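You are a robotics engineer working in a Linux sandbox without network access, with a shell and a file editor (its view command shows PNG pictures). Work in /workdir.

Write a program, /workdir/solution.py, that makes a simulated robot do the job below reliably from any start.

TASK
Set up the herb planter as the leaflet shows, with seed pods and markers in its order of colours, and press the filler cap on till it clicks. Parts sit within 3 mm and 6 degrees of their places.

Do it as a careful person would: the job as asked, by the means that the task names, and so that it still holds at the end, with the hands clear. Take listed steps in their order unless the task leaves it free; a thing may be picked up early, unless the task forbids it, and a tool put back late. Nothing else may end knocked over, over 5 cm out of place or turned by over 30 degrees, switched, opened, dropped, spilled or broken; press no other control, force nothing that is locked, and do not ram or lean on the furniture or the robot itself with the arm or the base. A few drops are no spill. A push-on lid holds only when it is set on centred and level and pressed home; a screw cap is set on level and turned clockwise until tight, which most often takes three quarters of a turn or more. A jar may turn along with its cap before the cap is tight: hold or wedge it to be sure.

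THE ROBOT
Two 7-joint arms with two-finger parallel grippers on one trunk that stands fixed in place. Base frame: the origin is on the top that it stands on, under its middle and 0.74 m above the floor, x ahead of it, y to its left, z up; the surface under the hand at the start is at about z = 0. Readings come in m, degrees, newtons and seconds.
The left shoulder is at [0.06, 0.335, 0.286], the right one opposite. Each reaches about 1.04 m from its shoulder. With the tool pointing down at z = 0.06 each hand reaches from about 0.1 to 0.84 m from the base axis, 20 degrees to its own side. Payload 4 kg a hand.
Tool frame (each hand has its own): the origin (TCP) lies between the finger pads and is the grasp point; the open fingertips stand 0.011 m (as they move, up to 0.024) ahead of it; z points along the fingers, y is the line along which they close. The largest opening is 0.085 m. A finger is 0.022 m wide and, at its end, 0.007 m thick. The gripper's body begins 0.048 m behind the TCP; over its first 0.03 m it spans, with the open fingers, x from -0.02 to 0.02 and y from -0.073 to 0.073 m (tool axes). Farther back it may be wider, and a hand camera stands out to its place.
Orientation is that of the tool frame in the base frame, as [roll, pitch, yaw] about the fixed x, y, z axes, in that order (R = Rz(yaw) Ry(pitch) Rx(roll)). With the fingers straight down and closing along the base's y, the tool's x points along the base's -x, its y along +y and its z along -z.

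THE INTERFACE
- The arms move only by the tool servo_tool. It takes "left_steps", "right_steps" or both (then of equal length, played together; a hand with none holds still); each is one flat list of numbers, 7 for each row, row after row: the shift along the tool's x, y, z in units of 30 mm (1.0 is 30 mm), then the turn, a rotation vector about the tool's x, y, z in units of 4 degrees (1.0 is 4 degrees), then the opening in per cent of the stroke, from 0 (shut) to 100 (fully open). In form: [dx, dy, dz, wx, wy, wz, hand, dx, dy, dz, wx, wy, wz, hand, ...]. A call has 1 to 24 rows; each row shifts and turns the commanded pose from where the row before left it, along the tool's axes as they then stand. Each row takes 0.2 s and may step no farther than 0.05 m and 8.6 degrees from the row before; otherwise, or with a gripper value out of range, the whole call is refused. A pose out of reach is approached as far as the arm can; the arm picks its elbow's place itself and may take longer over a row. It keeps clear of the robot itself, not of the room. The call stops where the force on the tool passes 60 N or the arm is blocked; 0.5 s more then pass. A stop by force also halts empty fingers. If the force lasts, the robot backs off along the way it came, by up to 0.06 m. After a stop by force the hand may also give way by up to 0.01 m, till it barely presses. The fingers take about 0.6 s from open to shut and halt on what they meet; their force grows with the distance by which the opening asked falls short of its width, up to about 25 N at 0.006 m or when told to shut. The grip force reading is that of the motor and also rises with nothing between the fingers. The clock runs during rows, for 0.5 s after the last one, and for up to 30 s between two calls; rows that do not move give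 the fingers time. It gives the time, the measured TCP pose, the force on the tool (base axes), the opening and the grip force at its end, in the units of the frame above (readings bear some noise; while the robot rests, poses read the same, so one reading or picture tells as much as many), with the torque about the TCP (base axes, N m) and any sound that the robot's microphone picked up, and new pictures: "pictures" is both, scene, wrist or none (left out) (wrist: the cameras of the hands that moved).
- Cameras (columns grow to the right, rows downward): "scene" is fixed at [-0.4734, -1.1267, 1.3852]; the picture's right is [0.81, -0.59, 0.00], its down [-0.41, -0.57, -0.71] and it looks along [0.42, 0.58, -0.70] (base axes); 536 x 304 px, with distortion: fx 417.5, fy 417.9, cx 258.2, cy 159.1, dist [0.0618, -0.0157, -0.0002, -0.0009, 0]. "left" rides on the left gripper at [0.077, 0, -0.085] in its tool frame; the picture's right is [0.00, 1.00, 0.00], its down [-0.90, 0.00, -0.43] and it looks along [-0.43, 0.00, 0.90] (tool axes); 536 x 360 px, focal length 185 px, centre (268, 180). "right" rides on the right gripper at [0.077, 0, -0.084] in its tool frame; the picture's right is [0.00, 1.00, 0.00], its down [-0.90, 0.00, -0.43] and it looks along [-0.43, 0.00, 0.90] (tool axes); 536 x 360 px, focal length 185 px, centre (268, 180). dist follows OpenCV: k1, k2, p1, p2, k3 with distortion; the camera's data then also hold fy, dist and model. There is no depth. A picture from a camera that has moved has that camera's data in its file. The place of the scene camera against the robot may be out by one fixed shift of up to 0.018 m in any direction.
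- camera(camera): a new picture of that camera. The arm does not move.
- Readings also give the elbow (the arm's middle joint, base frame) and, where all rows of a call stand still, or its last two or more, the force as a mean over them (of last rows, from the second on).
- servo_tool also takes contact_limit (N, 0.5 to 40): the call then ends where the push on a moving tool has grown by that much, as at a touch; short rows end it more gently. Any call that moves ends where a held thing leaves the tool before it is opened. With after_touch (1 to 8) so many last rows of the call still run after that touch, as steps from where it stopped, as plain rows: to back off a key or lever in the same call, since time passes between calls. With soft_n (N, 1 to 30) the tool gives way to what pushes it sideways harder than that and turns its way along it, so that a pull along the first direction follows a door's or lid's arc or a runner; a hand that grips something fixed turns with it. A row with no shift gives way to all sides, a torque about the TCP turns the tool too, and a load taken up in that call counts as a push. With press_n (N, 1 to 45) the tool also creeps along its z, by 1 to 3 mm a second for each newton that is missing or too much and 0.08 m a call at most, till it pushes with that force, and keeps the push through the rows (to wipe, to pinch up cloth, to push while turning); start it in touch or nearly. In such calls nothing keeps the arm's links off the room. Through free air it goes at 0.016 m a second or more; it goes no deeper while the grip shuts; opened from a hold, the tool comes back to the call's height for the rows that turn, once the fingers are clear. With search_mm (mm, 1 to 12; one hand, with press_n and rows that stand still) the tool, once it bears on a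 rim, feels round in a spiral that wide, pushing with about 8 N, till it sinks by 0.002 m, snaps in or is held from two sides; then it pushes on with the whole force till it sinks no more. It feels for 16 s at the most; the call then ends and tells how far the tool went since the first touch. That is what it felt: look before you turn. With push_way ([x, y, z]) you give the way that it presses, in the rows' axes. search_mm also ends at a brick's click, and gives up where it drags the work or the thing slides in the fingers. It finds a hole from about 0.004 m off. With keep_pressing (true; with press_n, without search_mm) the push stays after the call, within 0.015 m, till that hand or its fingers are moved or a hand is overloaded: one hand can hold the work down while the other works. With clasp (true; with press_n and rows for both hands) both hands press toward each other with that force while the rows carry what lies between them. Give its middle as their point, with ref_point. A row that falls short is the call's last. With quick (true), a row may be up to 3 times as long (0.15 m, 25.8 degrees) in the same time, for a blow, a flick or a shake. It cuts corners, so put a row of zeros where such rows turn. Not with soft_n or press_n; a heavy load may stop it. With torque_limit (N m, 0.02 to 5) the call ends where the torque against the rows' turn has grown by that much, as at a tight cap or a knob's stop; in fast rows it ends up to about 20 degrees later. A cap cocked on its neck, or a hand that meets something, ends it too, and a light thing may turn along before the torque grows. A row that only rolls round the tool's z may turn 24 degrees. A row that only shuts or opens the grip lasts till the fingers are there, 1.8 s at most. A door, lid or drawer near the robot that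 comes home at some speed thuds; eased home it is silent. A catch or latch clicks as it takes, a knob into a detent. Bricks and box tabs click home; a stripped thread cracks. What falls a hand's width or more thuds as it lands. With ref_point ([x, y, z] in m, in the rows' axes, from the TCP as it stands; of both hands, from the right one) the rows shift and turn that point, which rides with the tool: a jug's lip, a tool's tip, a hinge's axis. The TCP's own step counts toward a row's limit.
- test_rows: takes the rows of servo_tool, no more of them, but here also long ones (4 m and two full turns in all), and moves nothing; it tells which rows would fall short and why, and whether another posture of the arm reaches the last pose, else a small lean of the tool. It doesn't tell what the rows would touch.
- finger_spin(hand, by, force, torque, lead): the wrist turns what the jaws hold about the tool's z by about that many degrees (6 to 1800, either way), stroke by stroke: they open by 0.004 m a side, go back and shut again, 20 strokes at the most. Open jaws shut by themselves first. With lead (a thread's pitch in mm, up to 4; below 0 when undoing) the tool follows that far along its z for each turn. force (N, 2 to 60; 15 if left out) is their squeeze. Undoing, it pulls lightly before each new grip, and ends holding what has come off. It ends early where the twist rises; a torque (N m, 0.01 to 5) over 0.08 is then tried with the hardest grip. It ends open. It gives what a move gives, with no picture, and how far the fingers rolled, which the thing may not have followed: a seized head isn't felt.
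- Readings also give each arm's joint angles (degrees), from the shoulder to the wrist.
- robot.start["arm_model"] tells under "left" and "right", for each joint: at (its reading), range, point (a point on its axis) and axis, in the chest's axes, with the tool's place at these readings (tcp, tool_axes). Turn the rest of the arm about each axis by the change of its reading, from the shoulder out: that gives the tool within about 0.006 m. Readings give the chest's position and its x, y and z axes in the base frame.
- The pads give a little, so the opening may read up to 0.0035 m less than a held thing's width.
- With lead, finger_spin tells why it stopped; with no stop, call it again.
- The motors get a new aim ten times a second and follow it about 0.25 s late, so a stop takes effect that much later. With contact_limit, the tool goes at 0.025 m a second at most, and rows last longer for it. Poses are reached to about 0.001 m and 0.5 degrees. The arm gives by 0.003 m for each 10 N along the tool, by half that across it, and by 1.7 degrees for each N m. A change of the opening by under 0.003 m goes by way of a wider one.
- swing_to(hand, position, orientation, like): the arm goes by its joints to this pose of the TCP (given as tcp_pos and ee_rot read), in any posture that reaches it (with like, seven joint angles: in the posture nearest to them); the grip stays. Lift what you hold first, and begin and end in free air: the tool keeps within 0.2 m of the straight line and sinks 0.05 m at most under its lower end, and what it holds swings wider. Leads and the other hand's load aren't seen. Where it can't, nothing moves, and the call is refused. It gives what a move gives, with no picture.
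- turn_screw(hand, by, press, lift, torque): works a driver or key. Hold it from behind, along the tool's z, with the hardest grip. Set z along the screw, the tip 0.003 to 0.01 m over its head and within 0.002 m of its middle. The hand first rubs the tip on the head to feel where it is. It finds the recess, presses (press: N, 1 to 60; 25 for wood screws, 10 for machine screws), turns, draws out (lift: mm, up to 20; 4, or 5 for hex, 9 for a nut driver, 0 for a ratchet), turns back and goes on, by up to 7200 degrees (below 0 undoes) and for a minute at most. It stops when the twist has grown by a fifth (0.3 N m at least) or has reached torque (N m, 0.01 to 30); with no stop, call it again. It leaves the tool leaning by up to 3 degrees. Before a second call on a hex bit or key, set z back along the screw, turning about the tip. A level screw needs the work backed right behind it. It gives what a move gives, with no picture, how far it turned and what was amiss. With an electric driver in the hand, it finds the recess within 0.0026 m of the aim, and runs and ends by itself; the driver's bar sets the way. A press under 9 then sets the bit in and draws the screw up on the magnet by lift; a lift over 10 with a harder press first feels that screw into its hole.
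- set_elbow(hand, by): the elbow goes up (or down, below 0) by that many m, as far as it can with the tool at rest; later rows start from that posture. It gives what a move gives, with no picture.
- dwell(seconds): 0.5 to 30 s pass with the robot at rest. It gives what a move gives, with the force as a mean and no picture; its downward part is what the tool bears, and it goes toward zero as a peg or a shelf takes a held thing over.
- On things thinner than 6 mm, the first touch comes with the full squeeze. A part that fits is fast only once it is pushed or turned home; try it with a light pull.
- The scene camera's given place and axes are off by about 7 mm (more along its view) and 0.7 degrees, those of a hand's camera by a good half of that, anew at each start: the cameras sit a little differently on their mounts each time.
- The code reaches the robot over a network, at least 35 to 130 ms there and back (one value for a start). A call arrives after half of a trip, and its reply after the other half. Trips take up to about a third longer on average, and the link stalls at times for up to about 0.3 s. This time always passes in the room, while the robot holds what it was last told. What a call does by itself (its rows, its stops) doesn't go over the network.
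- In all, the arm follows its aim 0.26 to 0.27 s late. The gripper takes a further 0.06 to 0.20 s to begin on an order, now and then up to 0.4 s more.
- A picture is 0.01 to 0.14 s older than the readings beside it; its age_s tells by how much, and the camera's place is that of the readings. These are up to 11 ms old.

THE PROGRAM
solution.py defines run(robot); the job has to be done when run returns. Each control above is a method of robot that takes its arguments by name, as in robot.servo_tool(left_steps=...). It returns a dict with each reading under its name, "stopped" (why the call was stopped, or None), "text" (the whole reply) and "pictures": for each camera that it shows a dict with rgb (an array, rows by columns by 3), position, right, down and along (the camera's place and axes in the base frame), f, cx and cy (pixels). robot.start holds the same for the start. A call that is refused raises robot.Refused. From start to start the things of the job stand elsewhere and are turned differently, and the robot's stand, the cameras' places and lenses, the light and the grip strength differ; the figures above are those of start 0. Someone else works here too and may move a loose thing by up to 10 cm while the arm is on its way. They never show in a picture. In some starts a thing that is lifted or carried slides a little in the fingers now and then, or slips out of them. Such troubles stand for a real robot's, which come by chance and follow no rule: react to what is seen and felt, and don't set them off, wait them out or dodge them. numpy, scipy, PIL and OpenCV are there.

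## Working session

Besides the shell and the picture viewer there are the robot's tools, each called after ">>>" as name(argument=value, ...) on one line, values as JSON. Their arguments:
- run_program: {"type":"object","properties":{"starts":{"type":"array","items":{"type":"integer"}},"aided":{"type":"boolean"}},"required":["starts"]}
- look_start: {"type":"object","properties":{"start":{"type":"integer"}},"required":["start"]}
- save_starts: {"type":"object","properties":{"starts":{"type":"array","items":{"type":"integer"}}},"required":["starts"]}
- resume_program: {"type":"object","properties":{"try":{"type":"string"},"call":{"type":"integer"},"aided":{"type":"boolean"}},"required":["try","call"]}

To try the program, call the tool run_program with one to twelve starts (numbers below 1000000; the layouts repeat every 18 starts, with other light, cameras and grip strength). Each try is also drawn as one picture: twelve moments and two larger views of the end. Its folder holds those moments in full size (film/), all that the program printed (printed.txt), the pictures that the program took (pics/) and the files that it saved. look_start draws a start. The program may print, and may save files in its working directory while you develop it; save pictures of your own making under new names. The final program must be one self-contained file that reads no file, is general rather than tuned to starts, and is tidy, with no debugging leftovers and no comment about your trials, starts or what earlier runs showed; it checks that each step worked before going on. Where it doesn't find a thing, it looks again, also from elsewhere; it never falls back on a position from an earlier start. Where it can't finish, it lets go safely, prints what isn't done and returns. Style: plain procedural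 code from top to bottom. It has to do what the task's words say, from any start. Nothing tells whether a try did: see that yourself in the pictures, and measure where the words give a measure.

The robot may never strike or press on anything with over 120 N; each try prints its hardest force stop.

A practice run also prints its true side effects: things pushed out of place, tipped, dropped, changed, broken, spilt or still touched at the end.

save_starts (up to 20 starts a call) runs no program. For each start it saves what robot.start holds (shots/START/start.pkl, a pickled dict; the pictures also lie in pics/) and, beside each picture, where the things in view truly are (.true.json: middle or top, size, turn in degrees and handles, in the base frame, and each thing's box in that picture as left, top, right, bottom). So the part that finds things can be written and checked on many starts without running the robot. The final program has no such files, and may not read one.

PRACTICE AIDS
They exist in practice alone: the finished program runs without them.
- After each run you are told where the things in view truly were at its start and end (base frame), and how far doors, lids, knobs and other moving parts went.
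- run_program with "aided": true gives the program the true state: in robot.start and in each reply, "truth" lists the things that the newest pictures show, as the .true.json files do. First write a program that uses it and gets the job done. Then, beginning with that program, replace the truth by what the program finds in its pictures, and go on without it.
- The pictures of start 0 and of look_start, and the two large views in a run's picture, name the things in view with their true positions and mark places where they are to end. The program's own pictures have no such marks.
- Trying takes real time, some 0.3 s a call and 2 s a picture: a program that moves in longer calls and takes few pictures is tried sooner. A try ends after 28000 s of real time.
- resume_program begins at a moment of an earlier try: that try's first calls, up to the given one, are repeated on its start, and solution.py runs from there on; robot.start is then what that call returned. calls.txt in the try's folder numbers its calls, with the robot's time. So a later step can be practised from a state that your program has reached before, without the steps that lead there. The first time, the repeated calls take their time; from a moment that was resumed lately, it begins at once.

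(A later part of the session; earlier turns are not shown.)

```bash
cd /workdir && cat src/a_geometry.py src/dev.py src/b_parts.py
```

```text
"""Sets up the herb planter: deck, filler cap, float gauge, cups, seed pods, markers, domes."""
import itertools

import cv2
import numpy as np
from scipy import ndimage
from scipy.optimize import least_squares, minimize
from scipy.spatial.transform import Rotation

UP = np.array([0.0, 0.0, 1.0])
HANDS = ('left', 'right')
OPEN = 0.085


# ---------------------------------------------------------------- geometry

def unit(v):
    return v / np.maximum(np.linalg.norm(v, axis=-1, keepdims=True), 1e-9)


def dot(a, b):
    return (a * b).sum(-1)


def angle(a, b):
    return np.degrees(np.arccos(np.clip(dot(unit(a), unit(b)), -1, 1)))


def swept(a, b, axis):
    """The angle from a to b about an axis, with its sign."""
    return np.degrees(np.arctan2(dot(np.cross(a, b), axis), dot(np.asarray(a), b)))


def turn(axis, degrees):
    """Rotation matrix (or a stack of them) about an axis."""
    vector = np.asarray(degrees, float)[..., None] * np.asarray(axis, float)
    return Rotation.from_rotvec(vector.reshape(-1, 3), degrees=True).as_matrix().reshape(vector.shape + (3,))


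def pointing_down(yaw, lean=0.0):
    """Tool axes with the fingers down; a lean swings them away from the camera's side."""
    return turn(UP, yaw) @ np.diag([-1.0, 1.0, -1.0]) @ turn([0, 1, 0], -np.asarray(lean))


def piece(z0, z1, r0=0.0, r1=None, half=(0, 0), at=(0, 0), tone=None):
    """A convex piece, given in mm: a rectangle widened by radius r0 at height z0 and by r1 at z1."""
    r1 = r0 if r1 is None else r1
    a = (np.arange(32) + 0.5) * np.pi / 16
    out = np.c_[np.cos(a), np.sin(a)]
    rings = [np.c_[at + np.sign(out) * half + r * out * 1.003, np.full(32, z)] for z, r in ((z0, r0), (z1, r1))]
    return dict(rings=np.array(rings) / 1000, centre=np.r_[at, (z0 + z1) / 2] / 1000,
                half=np.r_[half, (z1 - z0) / 2] / 1000, radius=max(r0, r1) / 1000, tone=tone)


def rod(a, b, radius):
    """A solid (centre, axes, half sizes, radius) round the line from a to b."""
    z = unit(b - a)
    x = unit(np.cross(z, [0.6, 0.8, 0.0]))
    return (a + b) / 2, np.c_[x, np.cross(z, x), z], np.array([0, 0, np.linalg.norm(b - a) / 2]), radius


def half_space(point, inward):
    """A solid that fills all behind a plane."""
    return rod(np.asarray(point, float), point - 2.0 * np.asarray(inward), 3.0)


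def distance(solids, points, far=0.1):
    """Distance from each point to the nearest solid, below zero inside; at most `far`."""
    flat = points.reshape(-1, 3).astype(np.float32)
    best = np.full(len(flat), far, np.float32)
    low, high = flat.min(0, initial=9) - far, flat.max(0, initial=-9) + far
    for centre, axes, half, radius in solids:
        if (np.maximum(low - centre, centre - high) > abs(axes) @ (half + [radius, radius, 0])).any():
            continue
        q = np.abs(flat @ np.float32(axes) - np.float32(centre @ axes)) - np.float32(half)
        near = np.flatnonzero((q[:, 0] < radius + far) & (q[:, 1] < radius + far) & (q[:, 2] < far))
        x, y, z = q[near].T
        side = np.hypot(np.maximum(x, 0), np.maximum(y, 0)) + np.minimum(np.maximum(x, y), 0) - radius
        away = np.hypot(np.maximum(side, 0), np.maximum(z, 0)) + np.minimum(np.maximum(side, z), 0)
        best[near] = np.minimum(best[near], away)
    return best.reshape(points.shape[:-1])


import pickle, time  # DEV
TRUTH={}  # DEV
def log(*a):  # DEV
    print(*[np.round(x,4) if isinstance(x,(np.ndarray,float,np.floating)) else x for x in a])  # DEV
def trace(w,h,poses,options):  # DEV
    r=w['read'];p1,R1=pose(w,h);p,R=poses[-1];w['calls']=w.get('calls',0)+1  # DEV
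    print('   .',h[0],r['t'],'n',len(poses),'p',np.round(p1,3),'err',np.round((p1-p)*1000,1),np.round(np.degrees(Rotation.from_matrix(R.T@R1).magnitude()),1),'elb %.0f'%(1000*np.linalg.norm(posture(w,h,p1,R1)['elbow']-r[h+'_elbow'])),'q7',r[h+'_joint angles'][6],'F',r[h+'_force'],'w',r[h+'_gripper_width'],{k:v for k,v in options.items() if k!='pictures'} or '',(r['stopped'] or '')[:110],{k:v for k,v in r.items() if not k.startswith(('left','right','chest','stopped')) and k not in('text','t','pictures','truth')} or '')  # DEV
def dump(w,h,reply):  # DEV
    w['n']=w.get('n',0)+1;w['truth']=reply.get('truth') or []  # DEV
    for t in w['truth']:TRUTH[t['name'],tuple(t['centre'])]=t  # DEV
    print('   pic',w['n'])  # DEV
    st={k:w.get(k) for k in('mount','things','room','table','sheet','leaflet','park','held','order','failed','gap','boards','holders','step','lost')}  # DEV
    pickle.dump({'hand':h,'rgb':reply['pictures'][h]['rgb'],'pic':{k:v for k,v in reply['pictures'][h].items() if k!='rgb'},'r':{k:v for k,v in reply.items() if k not in('pictures','text')},'state':st},open('v%03d.pkl'%w['n'],'wb'))  # DEV
def audit(w,things=None):  # DEV
    out=[]  # DEV
    for t in things or w['things']:  # DEV
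        key=dict(deck='deck',cup='pod cup',dome='dome',cap='filler',gauge='float gauge',pod='seed pod',marker='marker',tank='xx')[t['kind']];herb=dict(green='basil',purple='chive',yellow='dill',red='thyme').get(t['colour'],'')  # DEV
        c=[x for x in(w.get('truth',[]) if things else TRUTH.values()) if key in x['name'] and herb in x['name']]  # DEV
        if c:x=min(c,key=lambda x:np.linalg.norm(x['centre']-middle(t)));out.append('%s %s tilt %.0f/%.0f'%(name(t),np.round((middle(t)-x['centre'])*1000,1),tilt(t),x['tilt']))  # DEV
    if out or not things:print('  AUDIT','; '.join(out),'' if things else missing(w))  # DEV
def finish(w):  # DEV
    print('END t',w['read']['t'],'calls',w.get('calls'),'pics',w.get('n'));print(' '*2500)  # DEV


# ---------------------------------------------------------------- the parts

COLOURS = ('green', 'purple', 'yellow', 'red')
TINTS = ((-0.4, 0.8, -0.4), (0.1, -0.75, 0.65), (0.5, 0.3, -0.8), (0.8, -0.4, -0.4))
# The leaflet's steps in their order: the kind of part and how many of it.
STEPS = dict(deck=1, cap=1, gauge=1, cup=4, pod=4, marker=4, dome=4)
COLUMNS = (-108, -42, 42, 108)
DECK_TOP, LEDGE = 4.4, 60.4

# Each part is a few convex pieces round its z axis, from its foot up; 'own' is a pod's or marker's colour.
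SHAPES = {
    'tank': [piece(0, 66.1, 3.6, 5.3, half=(140, 54.5), tone='tank')],
    'deck': [piece(DECK_TOP - 0.1, DECK_TOP, half=(140, 55), tone='white'), piece(DECK_TOP, 33, half=(4, 20))]
    + [piece(DECK_TOP, 16, half=(10, 5), at=(x, -39)) for x in COLUMNS],
    'cap': [piece(5.4, 18.6, 13.5, tone='blue'), piece(18.6, 20.5, 13.5, 12.1, tone='blue'),
            piece(0, 5.4, 8.9, tone='blue')],
    'gauge': [piece(53, 77.5, 6.6, tone='orange'), piece(77.5, 80.5, 6.6, 5, tone='orange'),
              piece(50, 53, 11, tone='white'), piece(0, 50, 6.8, 7, tone='white')],
    'cup': [piece(0, 46.3, 14, 20.2, tone='black'), piece(46.3, 49.4, 24, tone='black'),
            piece(49.4, 59.4, 19.3, tone='black')],
    'pod': [piece(44.5, 68, 17.7, tone='own'), piece(0, 44.5, 11.8, 17.6, tone='brown')],
    'marker': [piece(18.6, 42.2, half=(15.7, 1.9), tone='own'), piece(12, 18.6, half=(6, 1.9), tone='own'),
               piece(0, 12, half=(6, 1.9), tone='own')],
    'dome': [piece(0, 6.3, 24, tone='white'), piece(6.3, 35.5, 24, 22.8, tone='clear'),
             piece(35.5, 39, 22.8, 17, tone='clear')],
}
ROUND = ('cap', 'gauge', 'cup', 'pod', 'dome')
# Round holes through the first piece: x, y and radius.
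HOLES = {'deck': [(x, 4, 21.2) for x in COLUMNS] + [(-75, 40, 7.55), (75, 38, 10.5)], 'dome': [(0, 0, 21.5)]}
# The tilts at which a part can lie when it has fallen over.
LYING = dict(cap=(90, 49), gauge=(85.5,), cup=(78,), pod=(83,), marker=(90,), dome=(90,))
# The tone by which a part without a colour of its own is found.
MARKS = dict(cap='blue', gauge='orange', cup='black', dome='ring')
# The share of a part's outline that has to show for it to count as still there, as seated, and as surely known.
WEAK_MATCH = dict(deck=0.45, cap=0.45, gauge=0.4, cup=0.45, pod=0.45, marker=0.33, dome=0.33)
SEAT_MATCH = dict(deck=0.55, cap=0.55, gauge=0.45, cup=0.6, pod=0.5, marker=0.53, dome=0.38)
GOOD_MATCH = dict(deck=0.55, cap=0.68, gauge=0.5, cup=0.68, pod=0.62, marker=0.6, dome=0.45)
# Heights that loose parts stand on: the table and the boards on it.
FLOORS = (0.0, 0.008)
# Nothing on the table is this high; the hands and what they hold travel above it.
CRUISE = 0.115
# In mm: the width that the fingers hold, and how far above the foot they have to stay.
GRIPS = dict(deck=(8, 11), cap=(27.5, 8.7), gauge=(13.5, 58), cup=(40, 50.6), pod=(35, 58.5), marker=(4, 29), dome=(47.5, 21))
# The same for a hold lower down, good enough to move a part out of an awkward place.
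WAISTS = dict(cup=(36, 10), pod=(31, 8), gauge=(13.8, 15))
# In mm: where the foot ends in the deck's frame (x is None where the column gives it).
SEATS = dict(deck=(0, 0, LEDGE), cap=(75, 38, -1.6), gauge=(-75, 40, -45.6), cup=(None, 4, -41.9),
             pod=(None, 4, -39), marker=(None, -39.5, 4.6), dome=(None, 4, 7.5))
# In mm: how deep a part goes into its seat, and how far short it may stop without being caught on the rim.
DEPTHS = dict(deck=(6, 3.5), cap=(8, 10), gauge=(50, 12), cup=(46, 11), pod=(57, 12), marker=(14, 7), dome=(22, 6.5))
# In mm: the spacing, along and across the deck, of the places at which a part that is caught on a rim is tried.
HOPS = dict(deck=(1.5, 1.5), cap=(1.5, 1.5), gauge=(1.1, 1.1), cup=(3, 3), pod=(3, 3), marker=(1.5, 0.8), dome=(2, 2))


def new_thing(kind, p, R, colour=None):
    return dict(kind=kind, colour=colour, p=np.array(p, float), R=np.array(R, float))


def name(thing):
    return f"{thing['colour']} {thing['kind']}" if thing['colour'] else thing['kind']


def tone_of(thing, part):
    return thing['colour'] if part['tone'] == 'own' else part['tone']


def corners(kind):
    return np.concatenate([part['rings'].reshape(-1, 3) for part in SHAPES[kind]])


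def to_world(thing, points):
    return thing['p'] + np.asarray(points) @ thing['R'].T


def middle(thing):
    return to_world(thing, UP * corners(thing['kind'])[:, 2].max() / 2)


def lowest(thing):
    return to_world(thing, corners(thing['kind']))[:, 2].min()


def highest(thing):
    return to_world(thing, corners(thing['kind']))[:, 2].max()


def crown(thing):
    return np.r_[middle(thing)[:2], highest(thing)]


def tilt(thing):
    return float(angle(thing['R'][:, 2], UP))


def solids_of(thing):
    return [(to_world(thing, part['centre']), thing['R'], part['half'], part['radius'])
            for part in SHAPES[thing['kind']]]


def solids_of_all(things):
    return [solid for thing in things for solid in solids_of(thing)]


def alike(w, kind, colour):
    """The known parts that have the same tone as one of this kind and colour."""
    return [thing for thing in w['things'] if (thing['colour'] == colour if colour else thing['kind'] == kind)]


def known(w, kind):
    return next((thing for thing in w['things'] if thing['kind'] == kind), None)


def seated(w, kind):
    return [thing for thing in w['things'] if thing['kind'] == kind and 'seat' in thing]


def seat_pose(w, kind, column_x):
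    """Where a part's foot and axes are to end: on the tank for the deck, on the deck for the others."""
    base, (x, y, z) = known(w, 'tank' if kind == 'deck' else 'deck'), SEATS[kind]
    return to_world(base, np.divide([column_x if x is None else x, y, z], 1000)), base['R'].copy()


def free_columns(w, kind):
    return [x for x in COLUMNS[:STEPS[kind]] if all(thing['seat'] != x for thing in seated(w, kind))]


def belongs(w, thing, column_x):
    return not thing['colour'] or w['order'][COLUMNS.index(column_x)] == thing['colour']


def forget(w, thing):
    w['things'] = [each for each in w['things'] if each is not thing]


def points_in_hand(kind, hold):
    """Points on a part in the tool frame, for a hold: the part's foot and axes in that frame."""
    points = corners(kind)[::3]
    if kind == 'deck':
        points = np.array(list(itertools.product(np.linspace(-0.14, 0.14, 13), np.linspace(-0.055, 0.055, 5), [0])))
    return hold[0] + points @ hold[1].T


def load_points(w, hand):
    held = w['held'].get(hand)
    return points_in_hand(held['kind'], held['hold']) if held else None
```

```bash
cd /workdir && cat src/c_arm.py
```

```text
# ---------------------------------------------------------------- the arms

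# The robot keeps its arms about this much farther apart than their size needs.
ARM_MARGIN = 0.025
# Ways round things in a swing: at which shares of it the hand is shifted, and how far inward, aside and upward.
DETOURS = sorted(itertools.product(((0.5,), (0.02, 0.98)), (0, 0.08, -0.08, 0.2), (0, 0.1, -0.1), (0, 0.05, 0.12, 0.2)),
                 key=lambda way: abs(way[1]) + abs(way[2]) + way[3] + 0.1 * len(way[0]))
TRUNK = [rod(np.zeros(3), np.array([0, 0, 0.11]), 0.055),
         (np.array([-0.02, 0, 0.09]), np.eye(3), np.array([0.06, 0.02, 0.025]), 0.02),
         rod(np.array([0, 0, 0.1]), np.array([-0.2, 0, 0.6]), 0.025)]


def begin(robot):
    """The program's state: latest readings, arm models and all that is known about the table."""
    w = dict(robot=robot, read=robot.start, arm={}, gap={}, mount={}, views=[], things=[], room=[], held={},
             park={}, holders={}, failed=[], heard='', step='deck', lost=0, clicked=False)
    for hand in HANDS:
        model, chest = robot.start['arm_model'][hand], robot.start['chest position']
        points, tcp = np.add(model['point'], chest), np.add(model['tcp'], chest)
        w['arm'][hand] = dict(
            joints=np.array(model['at']), limits=np.array(model['range'])[:, 1], points=points, tcp=tcp,
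            axes=unit(np.array(model['axis'])), tool=np.array(model['tool_axes']).T,
            shoulder=np.r_[points[0, :2], points[1, 2]],
            upper=np.linalg.norm(points[3] - points[1]), fore=np.linalg.norm(points[5] - points[3]),
            wrist=np.linalg.norm(tcp - points[5]))
        w['gap'][hand] = OPEN
        w['mount'][hand] = np.zeros(6)
    return w


def other(hand):
    return HANDS[hand == 'left']


def pose(w, hand):
    axes = Rotation.from_euler('xyz', w['read'][hand + '_ee_rot'], degrees=True).as_matrix()
    return np.array(w['read'][hand + '_tcp_pos'], float), axes


def width(w, hand):
    return w['read'][hand + '_gripper_width']


def fingertip(gap):
    """How far the fingertips stand ahead of the TCP at this opening."""
    return 0.011 + 0.05715 * (np.sqrt(1 - ((gap / 2 - 0.0057) / 0.05715) ** 2) - np.cos(0.7))


def finger_sections(gap):
    """Cross-sections of one finger and its links: z, inner y, outer y, half width in x."""
    g, z = gap / 2, fingertip(gap)
    return np.array([[z, g, g + 0.007, 0.011], [z - 0.007, g, g + 0.0135, 0.011], [z - 0.037, g, g + 0.0135, 0.011],
                     [z - 0.043, g, g + 0.031, 0.014], [-0.072, 0.008, 0.057 + 0.4 * g, 0.02],
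                     [-0.1, 0.0, 0.057 + 0.4 * g, 0.02]])


def hand_points(gap):
    """Points on the gripper and its camera in the tool frame, and the room to leave round each."""
    sections = finger_sections(gap)
    points = []
    for behind in (0, 3.5, 7, 13, 20, 28, 37, 43, 52, 64, 78, 94, 110):
        z = sections[0, 0] - behind / 1000
        inner, outer, half = (np.interp(-z, -sections[:, 0], sections[:, k]) for k in (1, 2, 3))
        for side in (-1, 1):
            points += [[x * half, side * y, z] for x in (-1, 0, 1) for y in (inner, outer)]
    points += itertools.product((-0.015, 0.015), (-0.015, 0, 0.015), (-0.052,))
    points += itertools.product((0.05, 0.07, 0.09), (-0.022, 0, 0.022), (-0.08,))
    points += itertools.product((0.1,), (-0.022, 0, 0.022), (-0.105, -0.125))
    points = np.array(points)
    return points, np.interp(-points[:, 2], [0.0, 0.08], [0.0, 0.008])


def posture(w, hand, p, R):
    """Elbow, wrist and joint figures of the arm for tool poses (p, R), with the elbow upright."""
    arm, z = w['arm'][hand], R[..., 2]
    wrist = p - arm['wrist'] * z
    span = np.linalg.norm(wrist - arm['shoulder'], axis=-1, keepdims=True)
    along = (wrist - arm['shoulder']) / span
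    left = unit(np.cross(UP, along))
    ahead = (arm['upper'] ** 2 - arm['fore'] ** 2 + span ** 2) / (2 * span)
    upper = ahead * along + np.sqrt(np.maximum(arm['upper'] ** 2 - ahead ** 2, 0)) * np.cross(along, left)
    fore = unit(wrist - arm['shoulder'] - upper)
    back = np.where(abs(swept(left, np.cross(fore, z), fore)) > 130, -1, 1)
    out = unit(fore - z * dot(fore, z)[..., None]) * back[..., None]
    return dict(wrist=wrist, elbow=arm['shoulder'] + upper, span=span[..., 0],
                bearing=swept([1, 0, 0], along * [1, 1, 0], UP), rise=swept(UP, upper, left), fold=angle(upper, fore),
                twist=swept(left, np.cross(out, z), fore), bend=back * angle(fore, z),
                roll=swept(-out, R[..., 0], -z) % 360, back=back)


def ease(w, hand, p, R):
    """How far poses lie within the joints' ranges, roughly in degrees; below zero they are out of reach."""
    g = posture(w, hand, p, R)
    return np.min([(g['span'] - 0.256) * 300, (0.718 - g['span']) * 300, abs(g['bend']) - 14, 108 - abs(g['bend']),
                   (g['roll'] - 10) * 0.6, 346 - g['roll'], 80 + 40 * g['back'] - abs(g['twist'])], axis=0)


def arm_solids(w, hand, p, R, elbow=None, margin=0.0):
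    g = posture(w, hand, p, R)
    elbow = g['elbow'] if elbow is None else np.array(elbow)
    return [column(w, hand, 0.6 * margin), rod(w['arm'][hand]['shoulder'] - 2 * margin * UP, elbow, 0.055 + 1.6 * margin),
            rod(elbow, g['wrist'], 0.055 + margin), rod(g['wrist'] - 0.05 * R[:, 2], p - 0.1 * R[:, 2], 0.05 + margin),
            (p + R @ [0.04, 0, -0.05], R, np.array([0.06, 0.07, 0.075]), 0.005)]


def column(w, hand, margin=0.0):
    shoulder = w['arm'][hand]['shoulder']
    return rod(shoulder * [1, 1, 0], shoulder + 0.05 * UP, 0.058 + margin)


def obstacles(w, hand, but=None, parked=False):
    """All that this hand has to keep clear of, with the other arm where it is, or parked."""
    far = other(hand)
    arm = (arm_solids(w, far, *w['park'][far], margin=ARM_MARGIN) if parked and w['park'] else
           arm_solids(w, far, *pose(w, far), w['read'][far + '_elbow'], ARM_MARGIN))
    things = solids_of_all(thing for thing in w['things'] if thing is not but and thing is not w['held'].get(hand))
    return w['room'] + TRUNK + arm + things


def clearance(w, hand, p, R, gap, solids, load=None, elbow=None):
    """Free room, up to 0.025 m, round the hand, its load (points in the tool frame) and the arm at poses (p, R)."""
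    (points, margins), own = hand_points(gap), solids + [column(w, hand)]
    tips = margins < 0.002
    groups = [(points[tips], margins[tips]), (points[~tips], margins[~tips]),
              (np.outer(np.linspace(-0.115, -0.31, 8), UP), 0.052)] + ([] if load is None else [(load, 0)])
    rooms = [(distance(own, p[:, None] + points @ R.transpose(0, 2, 1), 0.025 + np.max(margins)) - margins).min(1)
             for points, margins in groups]
    g, t = posture(w, hand, p, R), np.linspace(0, 1, 7)[1:, None, None]
    elbow = g['elbow'] if elbow is None else elbow
    links = np.concatenate([elbow * t + end * (1 - t) for end in (w['arm'][hand]['shoulder'], g['wrist'])])
    return np.min(rooms + [distance(solids, links).min(0) - 0.07], axis=0)


def forward(arm, joints):
    """Tool positions, tool axes and elbows for rows of joint angles."""
    frames = np.tile(np.eye(4), (len(joints), 1, 1))
    for i, (point, axis) in enumerate(zip(arm['points'], arm['axes'])):
        if i == 3:
            elbow = frames[:, :3] @ np.r_[point, 1]
        step = np.tile(np.eye(4), (len(joints), 1, 1))
        step[:, :3, :3] = turn(axis, joints[:, i] - arm['joints'][i])
        step[:, :3, 3] = point - step[:, :3, :3] @ point
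        frames = frames @ step
    return frames[:, :3] @ np.r_[arm['tcp'], 1], frames[:, :3, :3] @ arm['tool'], elbow


def joints_for(w, hand, p, R):
    """Rows of joint angles for tool poses, with the elbow upright."""
    aim, side = p, 1 if hand == 'right' else -1
    for _ in range(4):
        g = posture(w, hand, aim, R)
        joints = np.c_[side * g['bearing'], g['rise'], np.zeros(len(p)), g['fold'], -side * g['twist'], g['bend'],
                       side * (g['roll'] - 180)]
        aim = aim + p - forward(w['arm'][hand], joints)[0]
    return joints


# ---------------------------------------------------------------- moving

def rows_for(start, poses, gap):
    (p, R), rows = start, []
    for p1, R1 in poses:
        spin = Rotation.from_matrix(R.T @ R1).as_rotvec(degrees=True)
        rows += [*(R.T @ (p1 - p) / 0.03), *(spin / 4), 100 * min(gap / OPEN, 1)]
        p, R = p1, R1
    return [float(x) for x in rows]


def play(w, hand, poses, **options):
    """One servo call through these poses, counted from the measured pose; returns its reply."""
    rows = rows_for(pose(w, hand), poses, w['gap'][hand])
    w['read'] = w['robot'].servo_tool(**{hand + '_steps': rows}, **options)
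    w['heard'] += w['read'].get('heard') or ''
    trace(w, hand, poses, options)  # DEV
    return w['read']


def reachable(w, hand, poses):
    """Asks the robot whether it would get through these poses."""
    rows = rows_for(pose(w, hand), poses, w['gap'][hand])
    text = w['robot'].test_rows(**{hand + '_steps': rows})['text']
    log('   test', text[:200])  # DEV
    return 'hand would fall short' not in text


def rest(w, hand, rows=1, **options):
    return play(w, hand, [pose(w, hand)] * rows, **options)


def grip(w, hand, gap):
    w['gap'][hand] = gap
    rest(w, hand)


def is_at(w, hand, p, R):
    p1, R1 = pose(w, hand)
    return np.linalg.norm(p1 - p) < 0.012 and Rotation.from_matrix(R.T @ R1).magnitude() < np.radians(4)


def line(start, p, R, step=0.035, degrees=7):
    spin = Rotation.from_matrix(start[1].T @ R).as_rotvec(degrees=True)
    count = int(max(np.linalg.norm(p - start[0]) / step, np.linalg.norm(spin) / degrees)) + 1
    return [(start[0] + (p - start[0]) * t, start[1] @ turn(spin, t)) for t in np.linspace(0, 1, count + 1)[1:]]


def follow(w, hand, poses, chunk=16, **options):
    """Plays the poses in as many calls as it takes; tells whether the last one was reached."""
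    poses = [each for a, b in zip(poses[:1] + poses, poses) for each in line(a, *b, 0.049, 8.4)]
    for first in range(0, len(poses), chunk):
        part = poses[first:first + chunk]
        rows = (line(pose(w, hand), *part[0], 0.049, 8.4) + part[1:])[:24]
        if play(w, hand, rows, **options)['stopped'] or not is_at(w, hand, *rows[-1]):
            return False
    return is_at(w, hand, *poses[-1])


def go(w, hand, p, R=None, step=0.035, **options):
    """A straight move."""
    start = pose(w, hand)
    return follow(w, hand, line(start, p, start[1] if R is None else R, step), 22, **options)


def settle(w, hand, p, R, within=0.0004, axes=2):
    """Works off the error that is left after a move: sideways, or along all three axes."""
    for _ in range(5):
        now = pose(w, hand)[0]
        if np.linalg.norm((now - p)[:axes]) < within or not go(w, hand, np.r_[p[:axes], now[axes:]], R):
            return


def between(stops, degrees):
    """Rows of joint angles on the straight lines through these stops, no more than `degrees` apart."""
    return np.concatenate([np.linspace(a, b, int((abs(b - a) / degrees).max()) + 2)[1:] for a, b in zip(stops, stops[1:])])


def routes(w, hand, p, R):
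    """Yields ways to a pose that touch nothing, short and roomy ones first; each is the joint angles to pass through."""
    arm, load, gap = w['arm'][hand], load_points(w, hand), max(w['gap'][hand], width(w, hand))
    solids = obstacles(w, hand) + [half_space(UP * CRUISE, UP)]

    def room_on(path):
        places, axes, elbows = forward(arm, path)
        return clearance(w, hand, places, axes, gap, solids, load, elbows).min()
    start, goal = np.array(w['read'][hand + '_joint angles']), joints_for(w, hand, p[None], R[None])[0]
    wanted, tight = min(0.012, room_on(np.array([start, goal])) - 0.001), []
    for shares, inward, aside, upward in DETOURS:
        places, axes, _ = forward(arm, start + np.outer(shares, goal - start))
        out = unit((places - arm['shoulder']) * [1, 1, 0])
        vias = joints_for(w, hand, places - inward * out + aside * np.cross(UP, out) + upward * UP, axes)
        stops = np.array([start, *(vias if inward or aside or upward else []), goal])
        if (abs(stops[1:-1]) < arm['limits'] - 4).all():
            room, legs = room_on(between(stops, [3] * 6 + [7])), between(stops, [60] * 6 + [360])
            if room >= wanted:
                yield legs
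            elif room > min(0.002, wanted - 0.002):
                tight.append((room, legs))
    yield from (legs for _, legs in sorted(tight, key=lambda way: -way[0]))


def swing(w, hand, joints):
    """Turns the joints evenly to these angles; tells whether they got there."""
    (p,), (R,), _ = forward(w['arm'][hand], joints[None])
    try:
        w['read'] = w['robot'].swing_to(hand=hand, position=p.tolist(), like=joints.tolist(),
                                        orientation=Rotation.from_matrix(R).as_euler('xyz', degrees=True).tolist())
    except w['robot'].Refused as refusal:
        log('swing refused', hand, p, joints, str(refusal)[:300])  # DEV
        w['read'] = dict(w['read'], stopped=None)
        return False
    trace(w, hand, [(p, R)], dict(swing=np.round(w['read'][hand + '_joint angles'] - joints).astype(int).tolist()))  # DEV
    return not w['read']['stopped'] and is_at(w, hand, p, R)


def travel(w, hand, p, R):
    """Moves through free air to a pose; tells whether the hand got there."""
    for passed_over in (0, 2, 8):
        legs = next(itertools.islice(routes(w, hand, p, R), passed_over, None), None)
        if legs is None:
            log('no route', hand, p)  # DEV
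            return False
        if all(swing(w, hand, joints) for joints in legs):
            return True
        if w['read']['stopped']:
            return False
    return False
```

```bash
cd /workdir && cat src/d_vision.py
```

```text
# ---------------------------------------------------------------- seeing

PITCH = np.radians(25.5)
CAMERA_AT = np.array([0.077, 0.0, -0.085])
CAMERA_AXES = np.array([[0, 1, 0], [-np.cos(PITCH), 0, -np.sin(PITCH)], [-np.sin(PITCH), 0, np.cos(PITCH)]]).T
# The way in which red, green and blue change from the surroundings into each tone.
CONTRAST = dict(green=(-0.6, 1, -0.5), purple=(0.3, -1.1, 0.8), yellow=(0.1, 0.7, -1.1), red=(1, -1.2, 0),
                blue=(-1, 0, 0.9), orange=(1, -0.6, -0.7), black=(-0.35, -0.35, -0.2), brown=(-0.3, -0.4, -0.2),
                white=(0, 0.3, 0.7), clear=(-1.5, 1, 0.5), tank=(-2.5, 2.3, 0.2))


def camera(w, view):
    """Place and axes of the camera that took a view: the tool's pose and the calibrated mount."""
    (p, R), mount = view['tool'], w['mount'][view['hand']]
    return p + R @ (CAMERA_AT + CAMERA_AXES @ mount[:3]), R @ CAMERA_AXES @ turn(np.degrees(mount[3:]), 1.0)


def project(view, cam, points):
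    local = (points - cam[0]) @ cam[1]
    return local[..., :2] / np.maximum(local[..., 2:], 0.002) * view['focal'] + view['centre']


def sample(image, pixels):
    pixels = np.float32(pixels)
    return np.float32(cv2.remap(image, pixels[..., 0], pixels[..., 1], cv2.INTER_LINEAR))


def finger_mask(w, view):
    """1 where the picture is not hidden by the gripper."""
    (p, R), cam = view['tool'], camera(w, view)
    sections = finger_sections(view['gap'])
    lumps = [[(x * half, side * y, z) for z, inner, outer, half in sections[k:k + 2] for x in (-1, 1) for y in (inner, outer)]
             for k in range(len(sections) - 1) for side in (-1, 1)]
    lumps.append(list(itertools.product((-0.015, 0.015), (-0.03, 0.03), (-0.05, -0.1))))
    hidden = np.zeros(view['rgb'].shape[:2], np.uint8)
    for lump in lumps:
        pixels = np.clip(project(view, cam, p + np.array(lump) @ R.T), -9000, 9000)
        cv2.fillConvexPoly(hidden, cv2.convexHull(np.int32(pixels)), 1)
    hidden[[0, -1]] = hidden[:, [0, -1]] = 1
    size = 3 if w['mount'][view['hand']].any() else 21
    return 1 - cv2.dilate(hidden, np.ones((size, size), np.uint8))


def white_balance(rgb):
    """Takes out the colour cast, from the commonest near-grey colour: that of table and walls."""
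    pixels = rgb[::4, ::4].reshape(-1, 3)
    pixels = np.log(pixels[(pixels.min(1) > 45) & (pixels.max(1) < 245)])
    casts, cast = pixels - pixels.mean(1, keepdims=True), np.array([0.04, 0.0, -0.04])
    for radius in (0.25, 0.16, 0.12):
        near = np.linalg.norm(casts - cast, axis=1) < radius
        if near.sum() > 200:
            cast = np.median(casts[near], axis=0)
    return np.uint8(np.minimum(rgb * np.float32(np.exp(-cast)) + 0.5, 255))


def make_view(w, hand, reply):
    picture = reply['pictures'][hand]
    rgb = white_balance(cv2.GaussianBlur(np.float32(picture['rgb']), (0, 0), 0.6))
    view = dict(hand=hand, tool=pose(w, hand), gap=width(w, hand), time=reply['t'], rgb=rgb, focal=picture['f'],
                centre=np.array([picture['cx'], picture['cy']]) - 0.5, blocks=obstacles_to_sight(w, hand))
    view['free'] = finger_mask(w, view)
    return view


def obstacles_to_sight(w, hand):
    far = other(hand)
    return TRUNK + [column(w, hand)] + arm_solids(w, far, *pose(w, far), w['read'][far + '_elbow'])


def look(w, hand):
    """Takes a picture with the hand at rest; those of an empty hand are kept."""
    reply = rest(w, hand, pictures='wrist')
    dump(w, hand, reply)  # DEV
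    view = make_view(w, hand, reply)
    if hand not in w['held']:
        w['views'].append(view)
    return view


def in_sight(w, view, points, but=()):
    """Which points the view shows, given the gripper, the robot and the known things in between."""
    cam = camera(w, view)
    seen = sample(view['free'], project(view, cam, points)[None])[0] > 0.99
    if seen.any():
        solids = view['blocks'] + w.get('leaflet', []) + [
            solid for thing in w['things'] if thing['kind'] != 'dome' and not any(thing is t for t in but)
            and thing.get('since', 0) <= view['time'] for solid in solids_of(thing)]
        ray = cam[0] - points[seen]
        length = np.linalg.norm(ray, axis=1)[:, None]
        reach = np.minimum(np.geomspace(0.003, 0.5, 32), length)
        seen[seen] = distance(solids, points[seen, None] + reach[..., None] * unit(ray)[:, None], 0.001).min(1) > -0.0005
    return seen


def stands_out(w, cam, points, thing, but):
    """Which points on a thing's outline have no other part of the same tone right behind them."""
    twins = [twin for twin in alike(w, thing['kind'], thing['colour']) if not any(twin is t for t in but)
             and twin['kind'] != 'dome' and np.linalg.norm(twin['p'] - thing['p']) < 0.15]
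    behind = points[:, None] + np.arange(0.005, 0.12, 0.005)[:, None] * unit(points - cam[0])[:, None]
    return distance(solids_of_all(twins), behind, 0.004).min(1) > 0.002


def outline(thing, view, cam):
    """Points on the edges that a thing shows to a camera, their outward normals in the picture, and their tones."""
    eye = (cam[0] - thing['p']) @ thing['R']
    in_socket = thing['kind'] == 'marker' and tilt(thing) < 15 and thing['p'][2] < 0.09
    parts, hulls = SHAPES[thing['kind']][:-1 if in_socket else None], []
    for part in parts:
        points = part['rings'].reshape(-1, 3)
        pixels = project(view, cam, to_world(thing, points))
        order = cv2.convexHull(np.float32(pixels), returnPoints=False).ravel()
        order = np.r_[order, order[0]]
        sides = np.diff(pixels[order], axis=0)
        hulls.append((points[order], pixels[order[:-1]], unit(sides[:, ::-1] * [1, -1]), np.linalg.norm(sides, axis=1)))
    edges = []
    for part, (points, _, normals, lengths) in zip(parts, hulls):
        run = np.r_[0, np.cumsum(lengths)]
        count = int(np.clip(run[-1] / 2.5, 8, 130))
        at = (np.arange(count) + 0.5) / count * run[-1]
        edges.append((part, np.transpose([np.interp(at, run, points[:, k]) for k in range(3)]),
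                      normals[np.searchsorted(run, at) - 1]))
    for x, y, radius in np.array(HOLES.get(thing['kind'], [])) / 1000:
        out = turn(UP, np.linspace(0, 360, int(radius * 1500) + 6, endpoint=False))[:, :, 0]
        points = [x, y, 0] + radius * out
        points[:, 2] = parts[0]['rings'][np.int32(dot(out, eye - points) * eye[2] > 0), 0, 2]
        ends = project(view, cam, to_world(thing, [points, points + 1e-4 * np.cross(UP, out)]))
        edges.append((parts[0], points, unit((ends[1] - ends[0])[:, ::-1] * [1, -1]) * np.sign(eye[2])))
    found = []
    for part, points, normals in edges:
        if part['tone'] is None:
            continue
        pixels = project(view, cam, to_world(thing, points))
        keep = np.ones(len(points), bool)
        for rival, (_, corner, normal, _) in zip(parts, hulls):
            nearer = np.linalg.norm(rival['centre'] - eye) < np.linalg.norm(part['centre'] - eye)
            if rival is not part and (rival['tone'] in (part['tone'], None) or part['tone'] == 'clear'
                                      or nearer and rival['tone'] != 'clear'):
                keep &= ((pixels + normals) @ normal.T - dot(corner, normal)).max(1) > 0
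        found.append((points[keep], normals[keep], np.tile(CONTRAST[tone_of(thing, part)], (keep.sum(), 1))))
    return [np.concatenate(each) for each in zip(*found)]


def shown_outline(w, thing, view, but):
    """The share of a thing's outline that can be made out in a view; None if that is next to nothing."""
    cam = camera(w, view)
    if ((middle(thing) - cam[0]) @ cam[1])[2] < 0.03:
        return None
    model = outline(thing, view, cam)
    points = to_world(thing, model[0])
    seen = in_sight(w, view, points, but) & stands_out(w, cam, points, thing, but)
    return [each[seen] for each in model] if seen.sum() > 4 else None


def find_edges(view, pixels, normals, contrast, reach):
    """Searches along each normal for the edge of the tone: its offset in pixels and its strength (0 to 1)."""
    steps = np.arange(-reach - 1.5, reach + 1.51, 0.5)
    along = normals[:, ::-1] * [0.8, -0.8]
    profile = sum(sample(view['rgb'], (pixels + k * along)[:, None] + steps[:, None] * normals[:, None])
                  for k in (-1, 1)) / 2
    change = profile[:, :-4] - profile[:, 4:]
    level = (profile[:, :-4] + profile[:, 4:]).mean(-1) / 2 + 30
    slope = np.maximum(dot(change, contrast[:, None]), 0)
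    strength = slope / (slope + 0.1 * level)
    steps, rows = steps[2:-2], np.arange(len(pixels))
    peak = (slope[:, 1:-1] >= slope[:, :-2]) & (slope[:, 1:-1] >= slope[:, 2:])
    best = 1 + np.argmax(peak * strength[:, 1:-1] * np.exp(-0.5 * (steps[1:-1] / reach) ** 2), axis=1)
    a, b, c = (slope[rows, best + k] for k in (-1, 0, 1))
    offset = steps[best] + 0.5 * np.clip(0.5 * (a - c) / np.minimum(a - 2 * b + c, -1e-6), -0.5, 0.5)
    return offset, strength[rows, best] * peak[rows, best - 1]


def fit(w, things, views, reaches=(4, 3, 2, 1.5), give=(10, 10, 10, 10, 10, 10), mounts=False, but=(),
        axes=np.eye(3)):
    """Moves things (and the camera mounts) till their outlines lie on the edges in the views.

    `give` is how far a thing is expected to shift (mm) and turn (degrees) along and about `axes`.
    Sets each thing's 'match', the share of its outline that was found, and 'seen', the number of points tried.
    """
    count = 6 * len(things) + 12
    prior = np.r_[np.tile(np.multiply(give, [1e-3] * 3 + [np.pi / 180] * 3), len(things)),
                  np.tile([0.004] * 3 + [0.008] * 3, 2) * (1 if mounts else 1e-5)] ** -2.0
    moved = np.r_[np.zeros(count - 12), np.concatenate([w['mount'][hand] for hand in HANDS]) * mounts]
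    models = {}
    for round_, reach in enumerate(reaches):
        normal, pull = np.diag(prior), -prior * moved
        for i, thing in enumerate(things):
            hits, centre = [], middle(thing)
            for j, view in enumerate(views):
                cam = camera(w, view)
                if round_ % 2 == 0:
                    models[i, j] = shown_outline(w, thing, view, [thing, *but])
                if models[i, j] is None:
                    continue
                points, normals, contrast = models[i, j]
                points = to_world(thing, points)
                pixels = project(view, cam, points)
                offset, strength = find_edges(view, pixels, normals, contrast, reach)
                hits.append(np.minimum(strength / 0.5, 1) * np.exp(-0.5 * (offset / 0.8) ** 2))
                depth = ((points - cam[0]) @ cam[1][:, 2])[:, None]
                slope = np.c_[normals * view['focal'], -dot(normals, pixels - view['centre'])] @ cam[1].T / depth
                rows, k = np.zeros((len(points), count)), count - 12 + 6 * HANDS.index(view['hand'])
                rows[:, 6 * i:6 * i + 6] = np.c_[slope @ axes, np.cross(points - centre, slope) @ axes]
                rows[:, k:k + 6] = -np.c_[slope @ cam[1], np.cross(points - cam[0], slope) @ cam[1]]
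                weight = strength ** 2 / (1 + (offset / (0.3 * reach)) ** 2) / 0.5
                normal += rows.T @ (rows * weight[:, None])
                pull += rows.T @ (offset * weight)
            hits = np.concatenate(hits + [[]])
            thing['match'], thing['seen'] = hits.sum() / (len(hits) + 5), len(hits)
        step = np.linalg.solve(normal, pull)
        moved += step
        for thing, change in zip(things, step.reshape(-1, 6)):
            centre, spin, axis = middle(thing), axes @ change[3:], thing['R'][:, 2]
            spin = turn(np.degrees(spin - axis * (spin @ axis) * (thing['kind'] in ROUND)), 1.0)
            thing['p'], thing['R'] = centre + axes @ change[:3] + spin @ (thing['p'] - centre), spin @ thing['R']
        if mounts:
            w['mount'].update(zip(HANDS, moved[-12:].reshape(2, 6).copy()))
```

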